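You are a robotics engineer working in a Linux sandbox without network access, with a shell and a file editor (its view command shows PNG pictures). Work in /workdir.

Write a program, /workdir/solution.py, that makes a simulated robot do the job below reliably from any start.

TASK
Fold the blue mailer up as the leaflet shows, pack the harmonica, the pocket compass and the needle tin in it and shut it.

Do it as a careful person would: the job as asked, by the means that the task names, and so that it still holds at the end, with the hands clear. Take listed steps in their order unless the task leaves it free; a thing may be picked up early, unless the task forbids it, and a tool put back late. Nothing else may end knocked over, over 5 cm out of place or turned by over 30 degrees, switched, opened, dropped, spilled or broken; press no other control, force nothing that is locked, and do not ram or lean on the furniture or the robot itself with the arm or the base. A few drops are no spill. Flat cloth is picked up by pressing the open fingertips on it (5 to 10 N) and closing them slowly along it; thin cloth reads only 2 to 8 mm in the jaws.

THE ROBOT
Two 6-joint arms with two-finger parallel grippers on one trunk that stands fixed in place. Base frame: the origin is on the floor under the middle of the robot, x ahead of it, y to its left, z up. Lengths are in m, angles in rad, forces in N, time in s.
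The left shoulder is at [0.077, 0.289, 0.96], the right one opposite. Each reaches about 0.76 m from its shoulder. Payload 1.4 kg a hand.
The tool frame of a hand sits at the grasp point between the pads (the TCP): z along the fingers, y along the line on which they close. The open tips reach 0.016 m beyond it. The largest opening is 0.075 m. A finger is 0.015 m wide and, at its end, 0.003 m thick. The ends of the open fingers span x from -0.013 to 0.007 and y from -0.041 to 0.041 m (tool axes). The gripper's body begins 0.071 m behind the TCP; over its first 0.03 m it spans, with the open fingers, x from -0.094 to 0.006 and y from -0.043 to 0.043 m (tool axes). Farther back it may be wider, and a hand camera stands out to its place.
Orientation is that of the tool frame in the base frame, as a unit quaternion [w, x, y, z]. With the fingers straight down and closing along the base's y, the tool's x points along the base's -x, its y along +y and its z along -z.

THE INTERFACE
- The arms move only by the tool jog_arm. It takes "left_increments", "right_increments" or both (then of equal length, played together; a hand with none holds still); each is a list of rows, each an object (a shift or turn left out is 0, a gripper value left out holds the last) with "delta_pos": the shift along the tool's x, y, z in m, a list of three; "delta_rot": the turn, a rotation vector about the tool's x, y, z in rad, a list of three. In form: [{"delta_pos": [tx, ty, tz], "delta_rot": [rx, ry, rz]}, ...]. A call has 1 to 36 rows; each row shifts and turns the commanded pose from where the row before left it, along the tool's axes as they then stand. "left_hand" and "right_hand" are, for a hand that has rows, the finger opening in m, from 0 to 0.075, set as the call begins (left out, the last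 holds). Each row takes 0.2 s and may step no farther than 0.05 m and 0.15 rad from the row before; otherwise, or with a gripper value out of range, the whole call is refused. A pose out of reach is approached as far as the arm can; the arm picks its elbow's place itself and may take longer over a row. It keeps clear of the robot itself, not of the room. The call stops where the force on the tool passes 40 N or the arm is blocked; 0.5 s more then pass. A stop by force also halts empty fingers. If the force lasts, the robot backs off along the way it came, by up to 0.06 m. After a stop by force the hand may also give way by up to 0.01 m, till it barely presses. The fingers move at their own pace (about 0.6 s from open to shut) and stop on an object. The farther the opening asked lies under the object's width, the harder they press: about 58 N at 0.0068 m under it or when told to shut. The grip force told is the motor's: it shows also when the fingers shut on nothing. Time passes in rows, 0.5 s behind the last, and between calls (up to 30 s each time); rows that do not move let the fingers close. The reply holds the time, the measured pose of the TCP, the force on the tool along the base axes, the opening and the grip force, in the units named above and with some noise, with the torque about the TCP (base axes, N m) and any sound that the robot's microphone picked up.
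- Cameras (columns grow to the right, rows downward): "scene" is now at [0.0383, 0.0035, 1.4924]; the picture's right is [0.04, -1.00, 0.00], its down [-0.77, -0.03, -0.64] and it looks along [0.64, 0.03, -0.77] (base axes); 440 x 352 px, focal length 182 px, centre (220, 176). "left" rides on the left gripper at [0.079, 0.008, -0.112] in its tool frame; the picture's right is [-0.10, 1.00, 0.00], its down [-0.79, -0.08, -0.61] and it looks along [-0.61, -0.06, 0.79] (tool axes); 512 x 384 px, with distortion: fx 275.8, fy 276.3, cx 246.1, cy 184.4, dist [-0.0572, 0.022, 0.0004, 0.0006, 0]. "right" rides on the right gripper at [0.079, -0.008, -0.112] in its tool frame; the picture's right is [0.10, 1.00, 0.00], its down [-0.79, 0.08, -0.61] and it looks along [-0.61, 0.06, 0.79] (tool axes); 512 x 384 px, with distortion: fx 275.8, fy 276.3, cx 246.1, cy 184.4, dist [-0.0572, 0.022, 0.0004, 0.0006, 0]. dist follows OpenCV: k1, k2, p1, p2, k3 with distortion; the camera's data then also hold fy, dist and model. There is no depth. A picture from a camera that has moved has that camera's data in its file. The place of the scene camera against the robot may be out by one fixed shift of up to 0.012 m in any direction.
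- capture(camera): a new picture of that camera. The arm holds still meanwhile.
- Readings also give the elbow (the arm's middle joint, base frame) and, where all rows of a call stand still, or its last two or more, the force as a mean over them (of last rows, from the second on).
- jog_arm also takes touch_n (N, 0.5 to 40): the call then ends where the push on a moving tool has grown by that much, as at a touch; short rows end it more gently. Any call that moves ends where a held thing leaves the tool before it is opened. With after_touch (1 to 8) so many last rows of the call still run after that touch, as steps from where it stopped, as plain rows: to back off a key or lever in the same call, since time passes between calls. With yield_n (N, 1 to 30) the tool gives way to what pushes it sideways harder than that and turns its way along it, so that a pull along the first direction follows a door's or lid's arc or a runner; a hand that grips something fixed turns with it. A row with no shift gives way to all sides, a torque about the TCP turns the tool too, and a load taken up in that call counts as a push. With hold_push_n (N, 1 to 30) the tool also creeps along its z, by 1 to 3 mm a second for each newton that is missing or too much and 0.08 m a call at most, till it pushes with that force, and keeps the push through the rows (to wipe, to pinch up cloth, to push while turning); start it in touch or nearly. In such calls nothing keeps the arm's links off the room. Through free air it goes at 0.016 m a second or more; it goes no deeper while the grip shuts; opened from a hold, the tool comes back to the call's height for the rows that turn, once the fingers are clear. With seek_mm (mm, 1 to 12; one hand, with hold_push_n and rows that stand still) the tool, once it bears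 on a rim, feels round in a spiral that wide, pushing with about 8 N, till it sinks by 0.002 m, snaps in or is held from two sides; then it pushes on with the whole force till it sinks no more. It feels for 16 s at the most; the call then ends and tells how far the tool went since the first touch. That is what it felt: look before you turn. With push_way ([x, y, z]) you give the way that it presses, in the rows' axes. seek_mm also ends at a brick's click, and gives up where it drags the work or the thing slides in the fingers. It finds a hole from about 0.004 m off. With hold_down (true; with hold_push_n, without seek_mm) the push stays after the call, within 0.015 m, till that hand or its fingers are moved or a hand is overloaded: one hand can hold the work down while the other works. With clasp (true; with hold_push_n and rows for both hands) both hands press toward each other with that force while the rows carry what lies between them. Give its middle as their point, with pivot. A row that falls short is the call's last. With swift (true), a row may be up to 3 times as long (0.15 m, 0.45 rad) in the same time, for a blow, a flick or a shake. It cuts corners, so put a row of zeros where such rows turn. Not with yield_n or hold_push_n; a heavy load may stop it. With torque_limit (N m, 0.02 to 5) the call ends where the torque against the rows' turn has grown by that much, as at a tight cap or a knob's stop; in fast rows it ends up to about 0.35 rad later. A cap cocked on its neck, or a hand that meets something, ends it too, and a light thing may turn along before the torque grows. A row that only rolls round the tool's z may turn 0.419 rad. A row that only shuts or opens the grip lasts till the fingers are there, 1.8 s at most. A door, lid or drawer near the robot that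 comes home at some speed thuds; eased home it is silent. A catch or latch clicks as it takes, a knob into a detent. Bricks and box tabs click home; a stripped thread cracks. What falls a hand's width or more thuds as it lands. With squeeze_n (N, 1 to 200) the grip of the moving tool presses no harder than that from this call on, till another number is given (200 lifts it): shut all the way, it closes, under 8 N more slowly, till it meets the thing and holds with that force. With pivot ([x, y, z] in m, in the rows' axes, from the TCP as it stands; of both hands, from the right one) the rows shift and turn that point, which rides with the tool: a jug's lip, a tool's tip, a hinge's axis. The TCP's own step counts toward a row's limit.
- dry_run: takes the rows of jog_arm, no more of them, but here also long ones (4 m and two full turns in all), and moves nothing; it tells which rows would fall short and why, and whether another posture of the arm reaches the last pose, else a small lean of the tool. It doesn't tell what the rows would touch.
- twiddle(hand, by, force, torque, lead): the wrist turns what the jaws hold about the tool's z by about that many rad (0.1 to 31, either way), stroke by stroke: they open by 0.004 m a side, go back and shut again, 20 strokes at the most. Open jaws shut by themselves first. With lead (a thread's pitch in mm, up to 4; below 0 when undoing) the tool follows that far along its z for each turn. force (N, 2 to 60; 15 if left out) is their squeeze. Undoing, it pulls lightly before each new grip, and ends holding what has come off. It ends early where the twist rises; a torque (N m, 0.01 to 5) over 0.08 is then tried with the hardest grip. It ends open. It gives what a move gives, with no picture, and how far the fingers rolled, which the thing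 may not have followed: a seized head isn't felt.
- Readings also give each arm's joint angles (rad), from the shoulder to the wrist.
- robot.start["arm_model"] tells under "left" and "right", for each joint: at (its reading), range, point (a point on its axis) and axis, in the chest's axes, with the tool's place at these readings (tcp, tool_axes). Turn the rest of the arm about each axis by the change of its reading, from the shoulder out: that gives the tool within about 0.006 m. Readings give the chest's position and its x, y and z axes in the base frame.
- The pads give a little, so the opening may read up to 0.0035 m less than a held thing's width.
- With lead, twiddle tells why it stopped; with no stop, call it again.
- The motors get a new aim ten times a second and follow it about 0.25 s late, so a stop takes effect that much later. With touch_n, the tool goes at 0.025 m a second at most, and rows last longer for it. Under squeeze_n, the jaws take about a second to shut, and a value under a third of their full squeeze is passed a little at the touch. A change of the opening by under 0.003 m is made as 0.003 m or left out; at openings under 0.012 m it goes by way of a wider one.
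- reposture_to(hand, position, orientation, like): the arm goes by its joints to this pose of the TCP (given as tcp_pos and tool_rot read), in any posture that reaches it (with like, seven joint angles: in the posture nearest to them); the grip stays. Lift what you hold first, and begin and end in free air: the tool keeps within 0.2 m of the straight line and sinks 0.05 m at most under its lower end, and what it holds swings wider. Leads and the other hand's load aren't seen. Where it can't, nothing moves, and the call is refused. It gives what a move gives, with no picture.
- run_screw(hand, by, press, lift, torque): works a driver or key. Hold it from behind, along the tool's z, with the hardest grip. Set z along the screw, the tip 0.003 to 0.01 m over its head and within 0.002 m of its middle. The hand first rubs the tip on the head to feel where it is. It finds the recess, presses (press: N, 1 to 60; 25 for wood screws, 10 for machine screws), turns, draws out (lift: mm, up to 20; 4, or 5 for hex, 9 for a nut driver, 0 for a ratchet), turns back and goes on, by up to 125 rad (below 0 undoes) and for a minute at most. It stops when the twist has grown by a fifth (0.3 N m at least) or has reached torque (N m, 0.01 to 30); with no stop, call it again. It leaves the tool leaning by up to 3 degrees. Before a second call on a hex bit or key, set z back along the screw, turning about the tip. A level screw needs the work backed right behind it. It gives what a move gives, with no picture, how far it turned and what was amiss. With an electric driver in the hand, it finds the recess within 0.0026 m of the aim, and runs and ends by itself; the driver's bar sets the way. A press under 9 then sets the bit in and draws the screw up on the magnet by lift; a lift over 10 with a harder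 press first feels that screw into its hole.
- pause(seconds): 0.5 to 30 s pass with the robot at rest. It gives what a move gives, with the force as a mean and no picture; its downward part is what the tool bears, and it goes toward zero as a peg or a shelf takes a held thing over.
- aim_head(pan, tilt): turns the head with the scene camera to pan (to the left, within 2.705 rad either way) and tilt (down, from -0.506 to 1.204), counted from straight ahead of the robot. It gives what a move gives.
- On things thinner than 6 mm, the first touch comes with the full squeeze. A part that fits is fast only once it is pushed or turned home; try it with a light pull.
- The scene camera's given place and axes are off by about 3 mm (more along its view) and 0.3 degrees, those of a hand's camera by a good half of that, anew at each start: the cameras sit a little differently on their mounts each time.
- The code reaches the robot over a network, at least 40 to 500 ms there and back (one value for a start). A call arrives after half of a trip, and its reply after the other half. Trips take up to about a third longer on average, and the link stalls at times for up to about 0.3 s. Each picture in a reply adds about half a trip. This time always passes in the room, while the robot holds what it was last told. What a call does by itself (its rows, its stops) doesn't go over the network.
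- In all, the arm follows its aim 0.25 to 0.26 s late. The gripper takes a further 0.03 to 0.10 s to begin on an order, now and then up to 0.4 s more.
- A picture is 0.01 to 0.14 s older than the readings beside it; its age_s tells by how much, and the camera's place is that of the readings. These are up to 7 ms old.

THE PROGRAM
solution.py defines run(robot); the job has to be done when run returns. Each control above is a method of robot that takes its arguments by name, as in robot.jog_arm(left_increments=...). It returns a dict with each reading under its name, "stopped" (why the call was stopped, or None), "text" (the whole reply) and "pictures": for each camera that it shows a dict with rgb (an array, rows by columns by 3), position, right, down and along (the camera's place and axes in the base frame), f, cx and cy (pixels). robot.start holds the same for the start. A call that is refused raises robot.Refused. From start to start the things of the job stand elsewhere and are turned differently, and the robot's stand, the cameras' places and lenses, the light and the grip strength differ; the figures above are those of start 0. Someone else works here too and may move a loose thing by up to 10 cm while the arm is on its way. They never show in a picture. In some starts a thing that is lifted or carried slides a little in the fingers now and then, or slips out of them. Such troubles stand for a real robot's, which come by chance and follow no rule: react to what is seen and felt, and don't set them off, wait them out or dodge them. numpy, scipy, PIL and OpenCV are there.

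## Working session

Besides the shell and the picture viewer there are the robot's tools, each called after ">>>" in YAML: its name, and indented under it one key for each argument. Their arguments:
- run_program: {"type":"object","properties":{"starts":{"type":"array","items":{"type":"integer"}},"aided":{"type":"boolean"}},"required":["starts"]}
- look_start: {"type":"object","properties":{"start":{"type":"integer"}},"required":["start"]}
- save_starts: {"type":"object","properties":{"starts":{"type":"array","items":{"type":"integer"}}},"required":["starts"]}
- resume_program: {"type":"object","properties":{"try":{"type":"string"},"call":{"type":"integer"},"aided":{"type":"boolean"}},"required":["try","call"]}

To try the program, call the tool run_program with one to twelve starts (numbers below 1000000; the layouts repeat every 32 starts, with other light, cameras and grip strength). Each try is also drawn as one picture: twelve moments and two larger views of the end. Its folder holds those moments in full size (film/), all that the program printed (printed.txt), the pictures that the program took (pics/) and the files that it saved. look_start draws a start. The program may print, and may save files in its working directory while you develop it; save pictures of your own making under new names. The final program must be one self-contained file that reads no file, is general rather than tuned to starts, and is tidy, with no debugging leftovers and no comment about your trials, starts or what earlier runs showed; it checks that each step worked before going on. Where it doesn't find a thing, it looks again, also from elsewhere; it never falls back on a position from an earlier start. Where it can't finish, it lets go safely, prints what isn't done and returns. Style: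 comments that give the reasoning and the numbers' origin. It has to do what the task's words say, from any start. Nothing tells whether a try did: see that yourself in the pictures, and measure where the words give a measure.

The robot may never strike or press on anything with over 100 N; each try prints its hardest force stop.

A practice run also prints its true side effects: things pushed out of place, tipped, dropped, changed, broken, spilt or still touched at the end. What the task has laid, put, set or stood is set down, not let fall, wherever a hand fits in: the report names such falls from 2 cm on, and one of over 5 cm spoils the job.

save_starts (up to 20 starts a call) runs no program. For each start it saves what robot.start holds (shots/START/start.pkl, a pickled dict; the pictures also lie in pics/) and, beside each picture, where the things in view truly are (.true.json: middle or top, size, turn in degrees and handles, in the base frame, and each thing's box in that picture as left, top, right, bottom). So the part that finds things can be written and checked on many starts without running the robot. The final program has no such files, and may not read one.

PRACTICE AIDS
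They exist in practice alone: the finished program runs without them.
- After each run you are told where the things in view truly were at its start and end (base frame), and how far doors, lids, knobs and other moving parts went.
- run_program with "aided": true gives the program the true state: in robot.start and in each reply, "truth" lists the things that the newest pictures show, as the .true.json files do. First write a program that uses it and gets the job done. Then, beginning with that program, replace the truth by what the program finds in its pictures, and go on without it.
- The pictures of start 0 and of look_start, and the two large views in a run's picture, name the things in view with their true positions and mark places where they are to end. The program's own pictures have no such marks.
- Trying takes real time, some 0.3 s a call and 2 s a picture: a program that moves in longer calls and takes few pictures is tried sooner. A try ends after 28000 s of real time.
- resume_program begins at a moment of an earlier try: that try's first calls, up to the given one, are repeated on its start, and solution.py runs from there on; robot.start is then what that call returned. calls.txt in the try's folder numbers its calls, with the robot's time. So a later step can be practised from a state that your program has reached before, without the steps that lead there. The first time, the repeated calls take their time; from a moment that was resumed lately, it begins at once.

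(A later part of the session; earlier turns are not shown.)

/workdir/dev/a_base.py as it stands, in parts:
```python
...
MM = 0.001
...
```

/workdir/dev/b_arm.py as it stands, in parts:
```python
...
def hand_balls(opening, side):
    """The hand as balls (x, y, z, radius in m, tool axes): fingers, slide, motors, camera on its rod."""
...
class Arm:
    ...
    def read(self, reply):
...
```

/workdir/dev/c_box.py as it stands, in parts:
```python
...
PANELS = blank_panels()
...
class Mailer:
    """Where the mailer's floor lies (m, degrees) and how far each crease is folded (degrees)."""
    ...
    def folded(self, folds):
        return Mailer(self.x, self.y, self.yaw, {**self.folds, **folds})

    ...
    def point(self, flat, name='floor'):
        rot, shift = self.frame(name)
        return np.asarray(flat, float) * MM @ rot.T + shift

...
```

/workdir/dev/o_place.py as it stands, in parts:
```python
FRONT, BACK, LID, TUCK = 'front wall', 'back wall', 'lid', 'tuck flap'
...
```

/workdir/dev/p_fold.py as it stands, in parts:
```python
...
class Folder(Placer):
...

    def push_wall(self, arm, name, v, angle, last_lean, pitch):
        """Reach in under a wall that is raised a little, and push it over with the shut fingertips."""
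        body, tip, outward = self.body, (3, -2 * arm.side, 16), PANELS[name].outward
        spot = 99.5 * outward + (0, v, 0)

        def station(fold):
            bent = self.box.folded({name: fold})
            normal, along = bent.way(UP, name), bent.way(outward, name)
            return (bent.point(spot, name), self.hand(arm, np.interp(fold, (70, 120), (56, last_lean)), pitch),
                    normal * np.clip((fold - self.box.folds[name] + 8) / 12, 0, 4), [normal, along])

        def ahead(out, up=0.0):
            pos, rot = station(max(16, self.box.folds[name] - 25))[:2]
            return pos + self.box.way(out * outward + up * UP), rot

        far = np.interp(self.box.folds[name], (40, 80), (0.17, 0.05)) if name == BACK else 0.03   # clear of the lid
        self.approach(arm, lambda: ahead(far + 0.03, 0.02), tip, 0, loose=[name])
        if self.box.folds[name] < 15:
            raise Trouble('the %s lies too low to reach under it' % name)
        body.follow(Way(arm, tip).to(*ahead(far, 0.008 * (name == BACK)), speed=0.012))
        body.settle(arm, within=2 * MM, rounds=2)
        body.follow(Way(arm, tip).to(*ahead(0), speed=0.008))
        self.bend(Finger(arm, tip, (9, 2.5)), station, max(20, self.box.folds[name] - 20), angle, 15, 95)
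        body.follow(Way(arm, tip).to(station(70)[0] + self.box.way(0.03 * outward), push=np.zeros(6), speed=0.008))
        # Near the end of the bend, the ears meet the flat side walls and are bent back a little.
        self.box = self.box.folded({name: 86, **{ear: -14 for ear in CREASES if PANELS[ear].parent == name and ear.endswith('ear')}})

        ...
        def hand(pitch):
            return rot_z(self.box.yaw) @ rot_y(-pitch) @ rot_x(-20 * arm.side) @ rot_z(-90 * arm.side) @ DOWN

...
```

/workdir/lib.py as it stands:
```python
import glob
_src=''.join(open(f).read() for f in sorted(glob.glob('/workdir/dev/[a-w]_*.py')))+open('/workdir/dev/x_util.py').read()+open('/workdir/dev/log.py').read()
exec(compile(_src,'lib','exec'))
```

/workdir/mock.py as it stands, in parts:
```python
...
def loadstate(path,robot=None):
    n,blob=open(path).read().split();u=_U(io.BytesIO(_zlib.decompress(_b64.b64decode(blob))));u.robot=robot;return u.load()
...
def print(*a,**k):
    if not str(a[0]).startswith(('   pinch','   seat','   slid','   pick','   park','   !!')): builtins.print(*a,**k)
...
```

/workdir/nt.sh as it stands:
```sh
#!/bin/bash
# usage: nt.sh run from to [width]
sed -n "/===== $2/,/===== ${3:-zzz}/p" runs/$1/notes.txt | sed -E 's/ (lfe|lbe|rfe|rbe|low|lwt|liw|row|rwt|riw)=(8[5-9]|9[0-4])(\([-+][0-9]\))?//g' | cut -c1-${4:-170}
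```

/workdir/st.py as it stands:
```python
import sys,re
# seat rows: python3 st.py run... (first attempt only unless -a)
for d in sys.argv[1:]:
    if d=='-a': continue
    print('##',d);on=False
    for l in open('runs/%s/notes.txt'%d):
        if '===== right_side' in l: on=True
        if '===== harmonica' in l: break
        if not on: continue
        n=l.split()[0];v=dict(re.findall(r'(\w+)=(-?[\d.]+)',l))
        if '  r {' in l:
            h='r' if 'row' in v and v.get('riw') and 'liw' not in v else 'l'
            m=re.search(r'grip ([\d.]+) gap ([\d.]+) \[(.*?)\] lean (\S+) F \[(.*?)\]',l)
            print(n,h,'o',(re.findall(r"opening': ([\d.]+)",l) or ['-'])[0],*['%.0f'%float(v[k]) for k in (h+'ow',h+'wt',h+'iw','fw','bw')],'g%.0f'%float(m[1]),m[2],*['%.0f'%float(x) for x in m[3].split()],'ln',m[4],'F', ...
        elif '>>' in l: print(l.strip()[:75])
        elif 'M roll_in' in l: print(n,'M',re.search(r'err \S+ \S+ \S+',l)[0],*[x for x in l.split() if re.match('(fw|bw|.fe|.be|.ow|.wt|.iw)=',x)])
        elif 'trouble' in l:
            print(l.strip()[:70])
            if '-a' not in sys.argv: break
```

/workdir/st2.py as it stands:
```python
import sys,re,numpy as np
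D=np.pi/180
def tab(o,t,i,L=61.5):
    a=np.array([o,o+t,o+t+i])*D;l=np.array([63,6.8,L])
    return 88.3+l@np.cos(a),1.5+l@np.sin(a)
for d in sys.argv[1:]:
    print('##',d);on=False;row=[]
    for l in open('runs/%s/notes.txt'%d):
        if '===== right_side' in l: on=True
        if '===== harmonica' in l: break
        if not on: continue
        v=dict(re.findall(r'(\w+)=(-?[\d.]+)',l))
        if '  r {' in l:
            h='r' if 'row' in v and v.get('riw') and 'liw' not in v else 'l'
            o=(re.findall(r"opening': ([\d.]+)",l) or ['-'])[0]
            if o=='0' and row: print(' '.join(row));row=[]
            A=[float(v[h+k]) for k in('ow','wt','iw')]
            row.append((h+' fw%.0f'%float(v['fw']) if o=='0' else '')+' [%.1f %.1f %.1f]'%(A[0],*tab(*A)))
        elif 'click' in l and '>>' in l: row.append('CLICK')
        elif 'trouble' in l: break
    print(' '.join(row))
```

>>> resume_program:
  try: "078_start48"
  call: 647
  aided: true

```text
start 48: the program ran to its end; ended at 1299 s after 471 calls; force stops 2, the hardest at 40 N; side effects: none; picture: runs/079_start48/film.png
truly, at the start (base frame, m): blue mailer middle [0.473, 0.192, 0.741], turned 62.0 degrees; harmonica middle [0.329, -0.192, 0.748], turned -104.0 degrees; blue mailer inside top [0.47, 0.194, 0.743], turned 62.0 degrees; pocket compass middle [0.464, -0.249, 0.748], turned 54.0 degrees; needle tin middle [0.355, 0.456, 0.748], turned 107.0 degrees; blue mailer lid middle [0.328, 0.27, 0.741], turned to -0.0 degrees (shut 90.0, open 0.0); blue mailer left lid wing middle [0.281, 0.182, 0.741], turned to 0.0 degrees (shut 90.0, open 0.0); blue mailer back wall middle [0.4, 0.232, 0.741], turned to -0.0 degrees (shut 90.0, open 0.0); blue mailer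 left back ear middle [0.35, 0.136, 0.741], turned to 0.0 degrees (shut 90.0, open 0.0); blue mailer tuck flap middle [0.26, 0.307, 0.741], turned to -0.0 degrees (shut 90.0, open 0.0); blue mailer left inner wall middle [0.384, 0.026, 0.741], turned to -0.0 degrees (shut 90.0, open 0.0); blue mailer left wall top middle [0.4, 0.056, 0.741], turned to -0.0 degrees (shut 90.0, open 0.0); blue mailer left outer wall middle [0.416, 0.087, 0.741], turned to -0.0 degrees (shut 90.0, open 0.0); blue mailer right lid wing middle [0.376, 0.358, 0.741], turned to 0.0 degrees (shut 90.0, open 0.0); blue mailer right back ear middle [0.452, 0.326, 0.741], turned to 0.0 degrees (shut 90.0, open 0.0); blue mailer right outer wall middle [0.53, 0.298, 0.741], turned to -0.0 degrees (shut 90.0, open 0.0)
truly, at the end (base frame, m): blue mailer middle [0.421, 0.037, 0.741], turned -81.0 degrees; harmonica middle [0.351, -0.378, 0.748], turned 165.0 degrees; blue mailer inside top [0.425, 0.037, 0.743], turned -81.0 degrees; pocket compass middle [0.565, -0.247, 0.748], turned 53.0 degrees; needle tin middle [0.355, 0.456, 0.748], turned 107.0 degrees; blue mailer left inner wall middle [0.391, 0.223, 0.743], turned to 0.6 degrees (shut 90.0, open 0.0); copper shield can middle [0.355, -0.52, 0.773], turned -90.0 degrees; blue mailer left lid wing middle [0.473, 0.146, 0.853], turned to 0.9 degrees (shut 90.0, open 0.0); blue mailer left wall top middle [0.397, 0.19, 0.742], turned to 0.8 degrees (shut 90.0, open 0.0); blue mailer left front ear middle [0.372, 0.12, 0.775], turned to 78.0 degrees (shut 90.0, open 0.0); blue mailer left outer wall middle [0.402, 0.155, 0.742], turned to 0.5 degrees (shut 90.0, open 0.0); blue mailer left back ear middle [0.438, 0.127, 0.773], turned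 to 85.1 degrees (shut 90.0, open 0.0); silvered amplifier tube middle [0.477, -0.532, 0.79], turned -90.0 degrees; blue mailer right inner wall middle [0.443, -0.102, 0.789], turned to 63.0 degrees (shut 90.0, open 0.0); copper shield can middle [0.355, -0.61, 0.773], turned -90.0 degrees; silvered amplifier tube middle [0.543, -0.499, 0.79], turned -90.0 degrees
truly, parts that move: blue mailer lid turns from 90 (shut) to 0 (open) degrees: -0 at the start, -21.8 to 8.1 on the way, -9 at the end; blue mailer left lid wing turns from 90 (shut) to 0 (open) degrees: 0 at the start, 0 to 1.4 on the way, 0.9 at the end; blue mailer back wall turns from 90 (shut) to 0 (open) degrees: -0 at the start, -0 to 147.3 on the way, 85.1 at the end; blue mailer left back ear turns from 90 (shut) to 0 (open) degrees: 0 at the start, -29.1 to 142.7 on the way, 85.1 at the end; blue mailer tuck flap turns from 90 (shut) to 0 (open) degrees: -0 at the start, -0 to 53.4 on the way, 22.3 at the end; blue mailer left inner wall turns from 90 (shut) to 0 (open) degrees: -0 at the start, -0.7 to 0.8 on the way, 0.6 at the end; blue mailer left wall top turns from 90 (shut) to 0 (open) degrees: -0 at the start, -0.5 to 1.1 on the way, 0.8 at the end; blue mailer left outer wall turns from 90 (shut) to 0 (open) degrees: -0 at the start, -0.1 to 3.3 on the way, 0.5 at the end
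785 trouble: the right side has not clicked home @ fold_side:2038
849 trouble: stopped in row 2 (right hand): the arm was blocked; the commanded pose is now the measured one @ follow:383<steer:1123<roll_in:1849<fold_
962 trouble: the right outer wall stands at 17 degrees only @ check:1967<fold_side:2036
1109 trouble: the right outer wall stands at 16 degrees only @ check:1967<fold_side:2036
TROUBLE the right outer wall stands at 16 degrees only @ insist:2138<steps:2196
```

>>> resume_program:
  try: "078_start60"
  call: 1139
  aided: true

```text
start 60: the program ran to its end; ended at 1567 s after 128 calls; force stops 0; side effects: none; picture: runs/080_start60/film.png
truly, at the start (base frame, m): blue mailer middle [0.519, 0.011, 0.741], turned 83.0 degrees; harmonica middle [0.355, -0.327, 0.748], turned -129.0 degrees; blue mailer inside top [0.515, 0.012, 0.743], turned 83.0 degrees; pocket compass middle [0.52, -0.293, 0.748], turned -138.0 degrees; needle tin middle [0.358, 0.244, 0.748], turned 135.0 degrees; blue mailer tuck flap middle [0.279, 0.042, 0.741], turned to -0.0 degrees (shut 90.0, open 0.0); blue mailer lid middle [0.356, 0.032, 0.741], turned to -0.0 degrees (shut 90.0, open 0.0); blue mailer right lid wing middle [0.369, 0.131, 0.741], turned to 0.0 degrees (shut 90.0, open 0.0); blue mailer back wall middle [0.437, 0.022, 0.741], turned to -0.0 degrees (shut 90.0, open 0.0); blue mailer right back ear middle [0.452, 0.128, 0.741], turned to 0.0 degrees (shut 90.0, open 0.0); blue mailer left lid wing middle [0.343, -0.067, 0.741], turned to 0.0 degrees (shut 90.0, open 0.0); blue mailer left back ear middle [0.425, -0.085, 0.741], turned to 0.0 degrees (shut 90.0, open 0.0); blue mailer right outer wall middle [0.534, 0.13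, 0.741], turned to -0.0 degrees (shut 90.0, open 0.0); copper shield can middle [0.405, -0.62, 0.773], turned -90.0 degrees; blue mailer right wall top middle [0.539, 0.165, 0.741], turned to -0.0 degrees (shut 90.0, open 0.0); blue mailer right inner wall middle [0.543, 0.199, 0.741], turned to -0.0 degrees (shut 90.0, open 0.0)
truly, at the end (base frame, m): blue mailer middle [0.449, 0.139, 0.741], turned -116.0 degrees; harmonica middle [0.476, 0.126, 0.751], turned -115.0 degrees; blue mailer inside top [0.453, 0.138, 0.743], turned -116.0 degrees; pocket compass middle [0.428, 0.118, 0.751], turned -170.0 degrees; needle tin middle [0.451, 0.171, 0.751], turned 151.0 degrees; blue mailer front wall middle [0.403, 0.162, 0.773], turned to 89.7 degrees (shut 90.0, open 0.0); blue mailer left front ear middle [0.46, 0.229, 0.772], turned to 89.4 degrees (shut 90.0, open 0.0); blue mailer tuck flap middle [0.471, 0.129, 0.92], turned to 54.1 degrees (shut 90.0, open 0.0); blue mailer left wall top middle [0.486, 0.216, 0.804], turned to 92.5 degrees (shut 90.0, open 0.0); blue mailer left lid wing middle [0.505, 0.195, 0.854], turned to 95.9 degrees (shut 90.0, open 0.0); blue mailer left outer wall middle [0.488, 0.219, 0.773], turned to 89.6 degrees (shut 90.0, open 0.0); blue mailer left inner wall middle [0.485, 0.213, 0.774], turned to 86.8 degrees (shut 90.0, open 0.0); blue mailer lid middle [0.493, 0.118, 0.854], turned to 0.6 degrees (shut 90.0, open 0.0); blue mailer right lid wing middle [0.44, 0.06, 0.854], turned to 93.5 degrees (shut 90.0, open 0.0); copper shield can middle [0.405, -0.62, 0.773], turned -90.0 degrees; blue mailer right wall top middle [0.412, 0.062, 0.804], turned to 92.1 degrees (shut 90.0, open 0.0)
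truly, parts that move: blue mailer tuck flap turns from 90 (shut) to 0 (open) degrees: -0 at the start, -0 to 89.7 on the way, 54.1 at the end; blue mailer lid turns from 90 (shut) to 0 (open) degrees: -0 at the start, -14.4 to 13.9 on the way, 0.6 at the end; blue mailer right lid wing turns from 90 (shut) to 0 (open) degrees: 0 at the start, 0 to 163.4 on the way, 93.5 at the end; blue mailer back wall turns from 90 (shut) to 0 (open) degrees: -0 at the start, -0.1 to 143 on the way, 91.2 at the end; blue mailer right back ear turns from 90 (shut) to 0 (open) degrees: 0 at the start, -18.3 to 136.6 on the way, 89.5 at the end; blue mailer left lid wing turns from 90 (shut) to 0 (open) degrees: 0 at the start, -0.5 to 165.8 on the way, 95.9 at the end; blue mailer left back ear turns from 90 (shut) to 0 (open) degrees: 0 at the start, -18.3 to 140.5 on the way, 89.4 at the end; blue mailer right outer wall turns from 90 (shut) to 0 (open) degrees: -0 at the start, -0 to 90.4 on the way, 89.6 at the end
1242 trouble: stopped in row 2 (left hand): the arm was blocked; the commanded pose is now the measured one @ follow:383<carry:1656<bend_tuck:1878<fol
1254 trouble: the left hand cannot reach [0.5 0.2 1. ] (5 mm) @ posture:233<travel:1082<approach:1574<pinch:1607<pinch_tuck:1635<fold_tuck:2069
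1260 trouble: the left hand cannot reach [0.5 0.2 1. ] (3 mm) @ posture:233<travel:1082<approach:1574<pinch:1607<pinch_tuck:1635<fold_tuck:2069
1265 trouble: the left hand cannot reach [0.5 0.2 1. ] (3 mm) @ posture:233<travel:1082<approach:1574<pinch:1607<pinch_tuck:1635<fold_tuck:2069
TROUBLE the left hand cannot reach [0.5 0.2 1. ] (3 mm) @ insist:2138<steps:2196
```

```bash
ls /workdir/runs | tail -3
```

```text
078_start60
079_start48
080_start60
```

```bash
cd /workdir; python3 st2.py 079_start48; python3 st.py 079_start48 | cut -c1-110; grep -n "  r {" runs/079_start48/notes.txt | head -3 | cut -c1-200;  ./nt.sh 080_start60 right_wing "" 200 | head -30; grep -A45 "^1215 " runs/080_start60/log.txt | cut -c1-150 | head -32
```

```text
## 079_start48
r fw81 [90.2 82.0 5.6]
r fw81 [90.2 81.9 5.6]  [90.1 81.9 5.5]  [90.0 81.9 5.4]  [89.9 76.8 5.5]
r fw81 [90.0 82.0 5.4]
r fw81 [90.0 81.9 5.4]  [90.0 81.9 5.3]  [89.9 82.0 5.2]  [89.8 80.1 5.4]
r fw81 [90.0 82.0 5.4]
r fw81 [90.0 81.9 5.4]  [90.0 81.9 5.3]  [89.9 82.0 5.3]  [89.8 80.4 5.3]
## 079_start48
708 M err -5 1 -0.4 fw=81(+7) bw=92 lfe=90(-3) lbe=90 rfe=86 rbe=83(+12) row=38
738 r o 0 90 67 113 81 91 g50 9.0 33 -84 16 ln 1.8 F -6 -6 6
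740 r o 0 90 67 113 81 91 g11 9.6 33 -84 16 ln 1.8 F -5 -3 6
743 r o - 90 68 112 81 91 g11 12.2 34 -86 14 ln 5.9 F -11 -7 27
746 r o - 90 69 111 81 91 g10 12.8 32 -88 8 ln 6.9 F -9 -4 34
748 r o 0.016 90 70 105 81 91 g17 17.3 32 -85 7 ln 6.8 F -9 -6 36
749    >> 917.4 stopped in row 3 (right hand): the held thing left the tool
753 r o 0 90 69 111 81 91 g50 9.0 30 -83 16 ln 0.1 F -1 0 2
755 r o 0 90 69 111 81 91 g8 9.6 30 -83 16 ln -0.0 F 0 0 1
758 r o - 90 70 110 81 91 g7 12.2 31 -86 13 ln 5.8 F -11 -3 25
761 r o - 90 71 109 81 91 g8 13.1 28 -88 7 ln 7.5 F -10 -4 34
763 r o 0.016 90 70 108 81 91 g3 16.6 29 -89 7 ln 8.6 F -9 -0 33
766 r o 0 90 70 110 81 91 g50 9.0 31 -84 16 ln 0.2 F -1 -1 1
768 r o 0 90 70 110 81 91 g12 9.6 31 -84 16 ln 0.2 F -1 0 0
771 r o - 90 70 110 81 91 g13 10.6 31 -85 14 ln 4.5 F -11 -6 25
774 r o - 90 71 110 81 91 g12 11.8 28 -87 7 ln 6.0 F -12 -6 36
776 r o 0.016 90 70 108 81 91 g2 16.3 30 -87 7 ln 7.0 F -9 -1 34
785 785 trouble: the right side has not clicked home @ fold_side:2038
6:738   r {'rows': 3, 'opening': 0, 'squeeze_n': 200} bw=91.4 fw=80.8 riw=112.9 rwt=67.1 row=90.2 grip 49.9 gap 9.0 [ 33.2 -84.2  16. ] lean 1.8 F [-6.4 -6.   6.4]
7:740   r {'rows': 3, 'opening': 0, 'squeeze_n': 8} bw=91.4 fw=80.8 riw=113.0 rwt=66.9 row=90.2 grip 10.7 gap 9.6 [ 33.3 -84.2  15.9] lean 1.8 F [-5.4 -2.6  6.1]
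8:743   r {'rows': 1} bw=91.4 fw=80.8 riw=111.5 rwt=68.4 row=90.1 grip 11.3 gap 12.2 [ 34.4 -85.7  13.8] lean 5.9 F [-11.   -6.7  27. ]
1139 ===== right_wing
1146 M pinch<pinch_tuck err 3 -2 -0.5 (prior 5 1 -0.1) fw=90 bw=90 tf=14(-5) llw=96(+8) rlw=1(-3) misfit 0.15
1155    pinch tuck flap left 2.0
1161 M push_flap<fold_wing err 3 -2 -0.1 (prior 2 -2 0.5) fw=90 bw=89 l=-4 tf=15 llw=96(+8) misfit 0.06
1197 M check<fold_wing err 2 -2 -0.4 (prior -7 -1 -1.1) fw=90 bw=89 tf=14 llw=96(+14) rlw=94 misfit 0.05
1200 == checkpoint right_wing t 1485.2
1200 ===== tuck
1207 M pinch<pinch_tuck err 3 -1 -0.5 (prior 2 -2 -0.4) fw=90 bw=89 tf=14(-5) llw=96(+9) rlw=94 misfit 0.13
1217    pinch tuck flap left 2.0
1222    .. left ahead 101 mm 22 deg [-2.  3.  5. 11.  9.  2.]
1228 M back_up<fold_tuck err -0 4 -0.4 (prior -24 13 1.0) fw=90 bw=90 tf=12 llw=96(+5) rlw=94(+3) misfit 0.05
1234 M back_up<fold_tuck err 1 3 0.1 (prior -1 3 -0.4) fw=90 bw=90 tf=12 llw=96(+6) rlw=94(+3) misfit 0.03
1240    >> 1532.6 stopped in row 26 (left hand): the arm was blocked; the commanded pose is now the measured one
1240    .. left ahead 119 mm 24 deg [-1.  4.  3. 15.  7.  2.]
1241    >> 1534.8 stopped in row 5 (left hand): the arm was blocked; the commanded pose is now the measured one
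1241    .. left ahead 121 mm 24 deg [-2.  3.  3. 17.  7.  3.]
1242    >> 1536.3 stopped in row 2 (left hand): the arm was blocked; the commanded pose is now the measured one
1242 1242 trouble: stopped in row 2 (left hand): the arm was blocked; the commanded pose is now the measured one @ follow:383<carry:1656<bend_tuck:1878<fold_tuck:2072
1254 M insist err 1 -1 -1.6 (prior -6 -101 25.1) fw=90 bw=91 l=1(+113) tf=54(+13) llw=96(+7) rlw=94(+4) misfit 0.11
1254 1254 trouble: the left hand cannot reach [0.5 0.2 1. ] (5 mm) @ posture:233<travel:1082<approach:1574<pinch:1607<pinch_tuck:1635<fold_tuck:2069
1260 M insist err -0 1 -1.1 (prior 1 -1 -1.6) fw=90 bw=91 l=1(+103) tf=54(+23) llw=96(+7) rlw=94(+4) misfit 0.11
1260 1260 trouble: the left hand cannot reach [0.5 0.2 1. ] (3 mm) @ posture:233<travel:1082<approach:1574<pinch:1607<pinch_tuck:1635<fold_tuck:2069
1265 M insist err -0 2 -1.0 (prior -0 1 -1.1) fw=90 bw=91 tf=54(-5) llw=96(+7) rlw=94(-5) misfit 0.09
1265 1265 trouble: the left hand cannot reach [0.5 0.2 1. ] (3 mm) @ posture:233<travel:1082<approach:1574<pinch:1607<pinch_tuck:1635<fold_tuck:2069
1267 TROUBLE the left hand cannot reach [0.5 0.2 1. ] (3 mm) @ insist:2138<steps:2196
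1215 1500.9 l L[ 0  0 -1] 59.8 R[ 0  0 -1] 0.0 rest:392<rest:2236<settle:413
1216 1501.8 l L[-1  1  0] 8.2 R[ 0 -1 -1] 0.0 rest:392<rest:2236<close_on:1619
1217 1503.2 l L[-2  1  0] 2.0 R[-1 -1  0] 0.0 rest:392<rest:2236<close_on:1620
1218 1506.5 l L[ 1 -2  7] 2.0 R[-1  0  0] 0.0 carry:1656<move_to:1662<fold_tuck:2070
1219 1507.3 l L[ 2 -2  6] 2.0 R[ 0  0 -1] 0.0 rest:392<rest:2236<settle:396
1220 1508.3 l L[ 0 -4  8] 2.0 R[ 0  0 -1] 0.0 rest:392<rest:2236<settle:413
1221 1509.3 l L[ 1 -4 11] 2.0 R[-1  0  0] 0.0 rest:392<rest:2236<settle:413
1222 1510.3 l L[ 2 -4 14] 2.0 R[-1  0  0] 0.0 rest:392<rest:2236<settle:413
1223 1514.4 r L[ 1 -6 12] 2.0 R[-2  0  0] 0.0 travel:1111<approach:1574<back_up:1891
1224 1515.2 r L[ 0 -5 13] 2.0 R[-2 -1  1] 0.0 rest:392<rest:2236<settle:396
1225 1516.3 r L[ 0 -4 14] 2.0 R[ 2  0 -2] 0.0 rest:392<rest:2236<settle:413
1229 1517.9 r L[ 0 -4 14] 2.0 R[-2 -1  0] 0.0 travel:1111<approach:1574<back_up:1891
1230 1518.7 r L[ 0 -5 14] 2.0 R[-2  0  1] 0.0 rest:392<rest:2236<settle:396
1231 1519.7 r L[ 0 -4 14] 2.0 R[ 1  0 -1] 0.0 rest:392<rest:2236<settle:413
1235 1522.0 r L[ 1 -5 13] 2.0 R[ 4  2 -1] 0.0 back_up:1892<fold_tuck:2071<insist:2130
1236 1522.8 r L[ 1 -5 14] 2.0 R[3 0 0] 0.0 rest:392<rest:2236<settle:396
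1237 1523.8 r L[ 0 -5 13] 2.0 R[ 0  0 -2] 0.0 rest:392<rest:2236<settle:413
1238 1524.8 r L[ 0 -5 13] 2.0 R[-1  0  0] 0.0 rest:392<rest:2236<settle:413
1239 1526.3 r L[ 1 -5 14] 2.0 R[ 3 -1 -1] 0.0 back_up:1894<fold_tuck:2071<insist:2130
1240 1532.6 l L[-2  1  2] 2.0 R[ 3  0 -1] 0.0 carry:1656<bend_tuck:1878<fold_tuck:2072
1241 1534.8 lr L[-1  1  2] 2.0 R[2 1 0] 0.0 carry:1656<bend_tuck:1878<fold_tuck:2072
1242 1536.3 l L[-2  2  1] 2.0 R[-1  0  0] 0.0 carry:1656<bend_tuck:1878<fold_tuck:2072
1243 1537.5 lr L[-1 -3  4] 2.0 R[ 1 -1  0] 0.0 rest:392<rest:2236<withdraw:2113
1244 1538.5 l L[ 0 -3  5] 2.0 R[ 1 -1  0] 0.0 ease:1133<let_go:1136<withdraw:2121
1245 1539.8 l L[ 0 -2  4] 18.4 R[2 0 0] 0.0 rest:392<rest:2236<let_go:1137
1246 1541.2 l L[ 2 -2  2] 18.4 R[ 0  0 -1] 0.0 let_go:1139<withdraw:2121<insist:2136
1247 1542.2 r L[ 1 -1  1] 18.4 R[0 0 1] 0.0 ease:1133<let_go:1136<withdraw:2121
1248 1543.4 r L[ 1 -2  1] 18.4 R[-2  0  0] 16.0 rest:392<rest:2236<let_go:1137
1249 1544.9 r L[ 1 -2  1] 18.4 R[ 3  0 -1] 16.0 let_go:1139<withdraw:2121<insist:2136
1250 1550.7 l L[0 1 0] 18.0 R[2 1 0] 16.0 travel:1111<aside:1118<withdraw:2122
1251 1556.0 r L[-1  0  0] 18.0 R[1 0 1] 16.0 travel:1111<aside:1118<withdraw:2122
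1255 1558.1 lr L[ 0 -1  0] 18.0 R[ 1  0 -1] 16.0 rest:392<rest:2236<withdraw:2113
```

View /workdir/runs/080_start60/film.png

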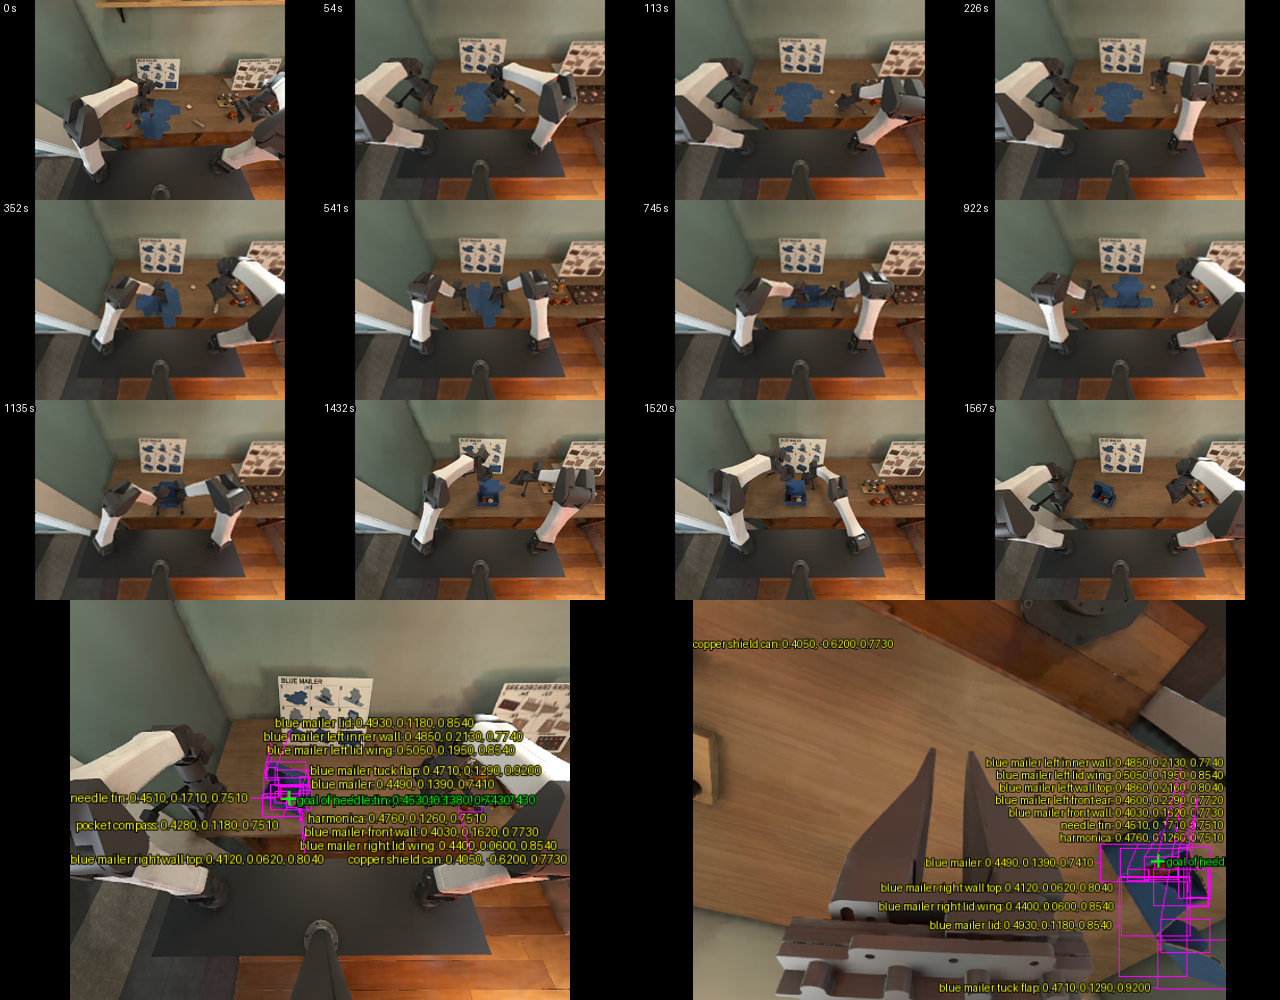

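```bash
cd /workdir; for s in 48 56 52 57 37 60 54 34 41 44 47 45; do echo -n "$s: "; sed -n '/===== fold_front/,/M roll_in/p' runs/078_start$s/notes.txt | grep " M " | sed -E 's/^[0-9]+ M ([a-z_]+)<?([a-z_]*).* fw=([0-9]+).* bw=([0-9]+).*/\1 \3\/\4/' | sed 's/push_wall/pw/;s/push_flap/pf/;s/check/c/;s/pinch/P/;s/tilt_up/tu/' | tr '\n' ' ' | cut -c1-260; echo; done; ./nt.sh 079_start48 right_side "" 220 | grep " M " | head -8
```

```text
48: hold 26/86 pw 26/86 c 88/86 P 88/86 pf 90/81 c 90/81 pf 90/81 c 90/76 P 89/77 pf 90/77 c 90/77 pf 90/77 c 90/73 P 87/73 tu 87/89 roll_in 81/90 

56: hold 29/84 pw 29/83 c 85/83 P 85/83 pf 89/76 c 89/76 pf 89/76 c 90/74 P 85/74 pf 91/74 c 91/74 pf 91/74 c 91/74 P 85/74 tu 85/88 roll_in 79/87 

52: hold 27/86 pw 27/86 c 88/86 P 88/86 pf 90/83 c 91/82 pf 91/82 c 91/75 P 88/75 pf 89/75 c 89/75 pf 89/75 c 89/73 P 88/73 tu 88/89 roll_in 82/87 

57: hold 35/84 pw 35/84 c 85/84 P 85/84 pf 91/80 c 91/80 pf 91/80 c 91/75 P 85/75 pf 90/75 c 89/75 pf 89/75 c 90/69 P 85/69 tu 85/89 roll_in 78/87 

37: hold 29/85 pw 29/85 c 86/85 P 86/85 pf 90/81 c 90/81 pf 90/81 c 90/74 P 86/74 pf 90/74 c 90/74 pf 90/74 c 90/69 P 86/69 tu 86/89 tu 86/89 roll_in 83/88 

60: hold 26/84 pw 26/83 c 87/83 P 87/83 pf 89/80 c 90/80 pf 90/80 c 90/75 P 87/75 pf 89/75 c 89/75 pf 89/75 c 89/70 P 88/70 tu 88/89 roll_in 84/87 

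54: hold 25/84 pw 25/84 c 85/84 P 85/84 pf 91/80 c 91/80 pf 91/80 c 91/67 P 85/67 pf 91/69 c 91/69 pf 91/69 c 92/71 P 86/71 tu 85/89 tu 85/89 roll_in 85/89 

34: hold 26/86 pw 26/86 c 86/86 P 86/86 pf 89/81 c 89/81 pf 89/81 c 89/72 P 86/72 pf 90/72 c 89/72 pf 89/72 c 91/69 P 86/69 tu 86/88 roll_in 86/86 

41: hold 26/86 pw 26/86 c 87/86 P 87/86 pf 90/82 c 90/82 pf 90/82 c 89/75 P 88/75 pf 90/76 c 90/76 pf 90/76 c 90/70 P 88/70 tu 88/89 roll_in 87/89 

44: hold 27/84 pw 27/83 c 88/83 P 88/83 pf 90/81 c 90/81 pf 90/81 c 90/73 P 88/73 pf 92/73 c 92/73 pf 92/73 c 92/70 P 88/70 tu 88/88 roll_in 88/87 

47: hold 26/84 pw 26/84 c 92/84 P 92/84 pf 89/80 c 89/80 pf 89/80 c 89/67 P 90/67 pf 89/68 c 89/68 pf 89/68 c 89/66 P 89/66 tu 89/89 roll_in 89/88 

45: hold 26/86 pw 26/86 c 90/86 P 90/86 pf 90/81 c 90/81 pf 90/81 c 90/71 P 89/71 pf 90/72 c 90/72 pf 90/72 c 90/70 P 91/70 tu 91/89 tu 91/89 roll_in 90/89 

654 M pinch<pinch_ear err 1 -1 0.4 (prior -0 -1 -0.5) fw=87(+4) bw=73 l=-8 tf=23(-4) rfe=70(+14) rbe=83(+5) misfit 0.02
672 M tilt_up<fold_side err -2 -1 0.5 (prior -4 3 -0.6) fw=87 bw=90 l=-8 tf=23 llw=1(-3) rfe=70(+14) rbe=83(+9) misfit 0.01
708 M roll_in<fold_side err -5 1 -0.4 (prior -8 1 -1.5) fw=81(+7) bw=92 l=-8(+5) tf=23 llw=1(-3) rbe=83(+12) row=38 misfit 0.03
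785 M check<fold_side err -1 1 -0.6 (prior -2 -6 -0.4) fw=81(+5) bw=88 l=-9 tf=23(+6)(+10) llw=1(-3) row=79 rwt=45(+45) riw=74(+16) misfit 0.03
797 M insist err -1 -4 0.0 (prior 1 -4 2.4) fw=81 bw=87 l=-9 tf=22(+5)(+10) rbe=84(+12) row=52 rwt=40 riw=66(-6) misfit 0.02
803 M pinch<pinch_ear err -1 -2 -0.1 (prior -1 -4 0.0) fw=81(+4) bw=87 l=-9 tf=22(+6) rbe=84(+7) row=52(-4) rwt=40 riw=66(-7) misfit 0.03
821 M roll_in<fold_side err -9 3 -2.5 (prior -3 -1 -0.1) fw=81 bw=88 l=-9 tf=22(+11) rbe=84(+6) row=50(-6) rwt=40 riw=66(-11) rlw=-1(-4) misfit 0.02
827 M roll_in<fold_side err -9 3 -2.5 (prior -9 3 -2.5) fw=81 bw=88 l=-9(-4) tf=22(+12) rbe=84(+6) row=50(-6) rwt=40 riw=66(-15) misfit 0.02
```

```bash
cd /workdir; for s in 48 56 52 57 37 60 54 34 41 44 47 45; do echo -n "$s: "; grep -E " M (tilt_up<fold_side|check<fold_ears|pinch<pinch_ear)" runs/078_start$s/notes.txt | head -7 | python3 -c "
import sys,re
for l in sys.stdin:
    v=dict(re.findall(r'(\w+)=(-?\d+)',l))
    print(l.split()[2][:2],'/'.join(v.get(k,'-') for k in('rfe','rbe','lfe','lbe')),end='  ')
"; grep -m1 "M roll_in" runs/078_start$s/notes.txt | grep -oE "fw=[0-9]+"; done
```

```text
48: ch 86/-14/-16/-14  ch 69/84/-16/-14  ch 70/84/90/-14  ch 70/83/89/85  pi 70/83/89/85  ti 70/83/89/89  pi 84/84/89/85  fw=81
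56: ch 87/-8/-/-8  ch 70/79/-/-8  ch 70/79/87/-8  ch 70/79/87/83  pi 70/79/87/83  ti 70/78/87/88  pi 86/81/87/83  fw=79
52: ch 86/-13/-14/-13  ch 70/80/-13/-13  ch 70/80/88/-13  ch 70/80/88/82  pi 70/80/88/82  ti 70/80/88/88  pi 90/90/82/78  fw=82
57: ch 84/-7/-6/-7  ch 68/84/-6/-7  ch 68/84/89/-7  ch 68/84/89/85  pi 68/84/89/85  ti 68/84/89/86  ti 90/90/89/85  fw=78
37: ch 86/-11/-10/-11  ch 80/83/-10/-11  ch 80/83/88/-11  ch 80/83/88/86  pi 80/83/88/86  ti 80/82/88/85  ti 80/82/88/85  fw=83
60: ch 86/-7/-13/-7  ch 80/81/-13/-7  ch 80/81/88/-7  ch 80/81/88/83  pi 80/81/88/83  ti 80/81/88/88  ti 89/89/88/83  fw=84
54: ch 85/-7/-7/-7  ch 85/88/-7/-7  ch 85/88/88/-7  ch 84/88/88/80  pi 84/88/88/80  ti 84/88/88/86  ti 84/88/88/86  fw=85
34: ch 86/-13/-9/-13  ch 86/85/-9/-13  ch 86/85/88/-13  ch 86/85/88/89  pi 86/85/88/89  ti 86/85/88/87  ti 90/90/88/86  fw=86
41: ch 87/-14/-13/-14  ch 87/82/-13/-14  ch 87/82/88/-14  ch 87/82/88/88  pi 87/82/88/88  ti 87/82/88/87  pi 90/90/88/88  fw=87
44: ch 86/-8/-14/-8  ch 86/84/-13/-8  ch 86/84/88/-8  ch 86/84/88/85  pi 86/84/88/85  ti 86/84/88/88  ti 89/89/87/84  fw=88
47: ch 88/-5/-31/-5  ch 87/87/-31/-5  ch 87/87/88/-5  ch 87/86/88/86  pi 87/86/88/86  ti 87/86/88/88  ti 90/90/88/86  fw=89
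45: ch 86/-13/-24/-13  ch 86/86/-24/-13  ch 86/86/88/-13  ch 86/86/88/87  pi 86/86/88/87  ti 86/86/88/87  ti 86/86/88/86  fw=90
```

```bash
cd /workdir; cat > m5.py <<'E'
exec(open('mock.py').read().split("if __name__")[0])
J=loadstate('runs/078_start48/state_right_ears.txt');arm=J.right
base=Mailer(0.42,0,0,{FRONT:90,BACK:86,'right front ear':86});J.box=base
name='right back ear';panel=PANELS[name]
def test(u,v,p0,p1,lean):
    out=[]
    for fold in (0,30,50,60,75,90,105,120,138,150):
        bent=base.folded({name:fold});pos=bent.point((u,-v,-4),name);rot=J.hand(arm,lean,np.interp(fold,(90,140),(p0,p1)))
        b=hand_balls(0.0,-1).copy();b[:,:3]=(b[:,:3]-np.array((1,0,11))*MM)@rot.T+pos
        r=[]
        for n in ('right front ear',FRONT,BACK,name):
            c=bent.point(PANELS[n].cloud,n);d=np.linalg.norm(b[:,None,:3]-c,axis=2)-b[:,3:]-0.0015
            i,j=np.unravel_index(d.argmin(),d.shape);r.append('%3.0f'%(d.min()*1e3))
        out.append('%d:'%fold+'/'.join(r))
    print(u,v,p0,p1,lean,' '.join(out))
test(72,123,27,24,52);test(78,123,27,24,52);test(72,123,20,20,52);test(72,123,27,24,45);test(76,121,24,22,46);test(72,117,27,24,52);test(76,119,22,22,46)
E
python3 m5.py; grep -B1 -A40 "^49[0-9] " runs/078_start48/log.txt | sed -n '1,60p' | cut -c1-120 | awk '{print $1,$3,$8,$9,$10,$11,$12,$13,$14}' | head -52
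```

```text
72 123 27 24 52 0: 64/ 87/ 32/ -3 30: 48/ 87/ 32/ -0 50: 35/ 74/ 33/  1 60: 28/ 67/ 33/  1 75: 20/ 58/ 33/  1 90: 11/ 50/ 34/  1 105:  4/ 44/ 29/  1 120:  3/ 42/ 21/  1 138:  7/ 45/ 12/  1 150: 10/ 47/  4/  1
78 123 27 24 52 0: 65/ 87/ 32/ -3 30: 49/ 87/ 32/ -1 50: 35/ 74/ 33/  1 60: 29/ 67/ 33/  1 75: 20/ 58/ 33/  1 90: 11/ 51/ 34/  1 105:  5/ 45/ 29/  1 120:  7/ 43/ 21/  1 138:  7/ 46/ 12/  1 150: 12/ 47/  4/  1
72 123 20 20 52 0: 66/ 98/ 32/ -4 30: 48/ 90/ 32/  1 50: 35/ 77/ 33/  1 60: 28/ 70/ 33/  1 75: 20/ 62/ 33/  1 90: 13/ 55/ 32/  1 105:  7/ 50/ 25/  1 120:  6/ 47/ 18/  1 138: 10/ 50/  8/  1 150: 14/ 48/  0/  0
72 123 27 24 45 0: 63/ 82/ 32/ -5 30: 47/ 84/ 32/ -3 50: 35/ 71/ 33/  0 60: 28/ 65/ 33/  0 75: 18/ 55/ 33/  0 90:  9/ 47/ 34/  0 105:  4/ 42/ 27/  0 120:  4/ 40/ 21/  0 138:  6/ 45/  9/  0 150: 10/ 45/  1/  1
76 121 24 22 46 0: 63/ 86/ 30/ -6 30: 48/ 87/ 30/ -3 50: 36/ 74/ 31/ -1 60: 29/ 68/ 31/ -1 75: 20/ 60/ 31/ -1 90: 12/ 52/ 31/ -1 105:  7/ 47/ 24/ -0 120:  9/ 46/ 18/ -0 138: 10/ 49/  8/  1 150: 14/ 46/  2/  0
72 117 27 24 52 0: 61/ 81/ 26/ -5 30: 47/ 86/ 27/ -4 50: 36/ 75/ 27/  1 60: 31/ 70/ 27/  1 75: 22/ 62/ 27/  1 90: 15/ 54/ 28/  1 105: 10/ 50/ 25/  1 120:  8/ 48/ 18/  1 138: 11/ 50/  9/  1 150: 15/ 48/  4/  1
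76 119 22 22 46 0: 63/ 87/ 28/ -6 30: 48/ 88/ 28/ -3 50: 36/ 76/ 29/ -0 60: 30/ 70/ 29/ -0 75: 22/ 62/ 29/ -1 90: 14/ 56/ 28/ -1 105: 10/ 50/ 22/ -1 120: 11/ 49/ 16/ -1 138: 12/ 51/  8/ -0 150: 15/ 47/  2/  0
489 r 2.6 R[1 0 0] 0.0 steer:1119<bend:1731<push_flap:1816 
490 r 2.6 R[ 2 0 -1] 0.0 steer:1119<bend:1731<push_flap:1816
491 r 2.6 R[ 1 1 -2] 0.0 steer:1119<bend:1731<push_flap:1816
492 r 2.6 R[ 1 -1 -1] 0.0 steer:1119<bend:1731<push_flap:1816
493 r 2.6 R[ 1 0 -1] 0.0 steer:1119<bend:1731<push_flap:1816
494 r R[ 0 1 -2] 0.0 steer:1119<bend:1731<push_flap:1816 
495 r 2.6 R[ 0 0 -1] 0.0 push_flap:1817<fold_ears:2009<insist:2108
499 r 2.6 R[-1 0 1] 0.0 travel:1107<approach:1567<push_flap:1813 
500 r 2.6 R[-1 0 2] 0.0 rest:392<rest:2214<settle:396 
504 r 2.6 R[ 0 -2 2] 0.0 push_flap:1814<fold_ears:2009<insist:2108
505 r 2.6 R[-1 -2 1] 0.0 rest:392<rest:2214<settle:396 
506 r 2.6 R[ 1 -4 0] 0.0 rest:392<rest:2214<settle:413
507 r R[ 1 -5 1] 0.0 rest:392<rest:2214<settle:413 
508 r R[ 3 -1 -1] 0.0 steer:1119<bend:1728<push_flap:1816 
509 r R[ 2 -1 -1] 0.0 steer:1119<bend:1728<push_flap:1816 
510 r R[ 1 0 -1] 0.0 steer:1119<bend:1728<push_flap:1816 
511 r 2.6 R[ 2 0 -1] 0.0 steer:1119<bend:1728<push_flap:1816
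512 r R[ 2 -1 -1] 0.0 steer:1119<bend:1728<push_flap:1816 
513 r 2.6 R[ 3 -1 -2] 0.0 steer:1119<bend:1728<push_flap:1816
514 r 2.6 R[ 2 0 -1] 0.0 steer:1119<bend:1728<push_flap:1816
515 r R[ 3 -1 -2] 0.0 steer:1119<bend:1728<push_flap:1816 
516 r 2.6 R[ 3 -1 -1] 0.0 steer:1119<bend:1728<push_flap:1816
517 r 2.6 R[ 2 -1 -1] 0.0 steer:1119<bend:1728<push_flap:1816
518 r 2.6 R[ 2 0 -1] 0.0 steer:1119<bend:1728<push_flap:1816
519 r 2.6 R[ 0 -1 1] 0.0 steer:1119<bend:1728<push_flap:1816
520 r 2.6 R[-1 -2 -1] 0.0 steer:1119<bend:1728<push_flap:1816 
521 r 2.6 R[-2 -1 1] 0.0 steer:1119<bend:1728<push_flap:1816 
522 r 2.6 R[-2 -2 1] 0.0 steer:1119<bend:1728<push_flap:1816 
523 r 2.6 R[-2 -1 0] 0.0 steer:1119<bend:1728<push_flap:1816 
524 r 2.6 R[-2 -3 2] 0.0 steer:1119<bend:1728<push_flap:1816 
525 r 2.6 R[-2 -3 1] 0.0 steer:1119<bend:1728<push_flap:1816 
526 r 2.6 R[-1 -3 1] 0.0 steer:1119<bend:1728<push_flap:1816 
527 r 2.6 R[-1 -3 1] 0.0 steer:1119<bend:1728<push_flap:1816 
528 L[ R[-3 -2 0] 0.0 bend:1730<push_flap:1816<fold_ears:2009  
529 r 2.6 R[ 2 0 -1] 0.0 steer:1119<bend:1731<push_flap:1816
530 r 2.6 R[ 2 0 -1] 0.0 steer:1119<bend:1731<push_flap:1816
531 r R[ 2 0 -2] 0.0 steer:1119<bend:1731<push_flap:1816 
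532 r 2.6 R[ 3 -1 -1] 0.0 steer:1119<bend:1731<push_flap:1816
533 r 2.6 R[ 1 1 -1] 0.0 steer:1119<bend:1731<push_flap:1816
534 r 2.6 R[0 1 0] 0.0 steer:1119<bend:1731<push_flap:1816 
535 r R[ 1 0 -1] 0.0 push_flap:1817<fold_ears:2009<insist:2108 
539 l 2.6 R[ 1 1 -1] 0.0 ease:1129<let_go:1132<fold_ears:2011
540 l R[ 1 1 -1] 0.0 rest:392<rest:2214<let_go:1133 
541 l 30.4 R[ 0 0 -1] 0.0 let_go:1135<fold_ears:2011<insist:2108
542 l R[ 0 0 -1] 0.0 travel:1107<aside:1114<pinch:1599 
543 r R[-1 -1 0] 35.8 travel:1107<approach:1567<pinch:1600  
544 r R[-1 -1 1] 35.8 rest:392<rest:2214<settle:396  
545 r R[-1 0 -1] 35.8 rest:392<rest:2214<settle:413  
```

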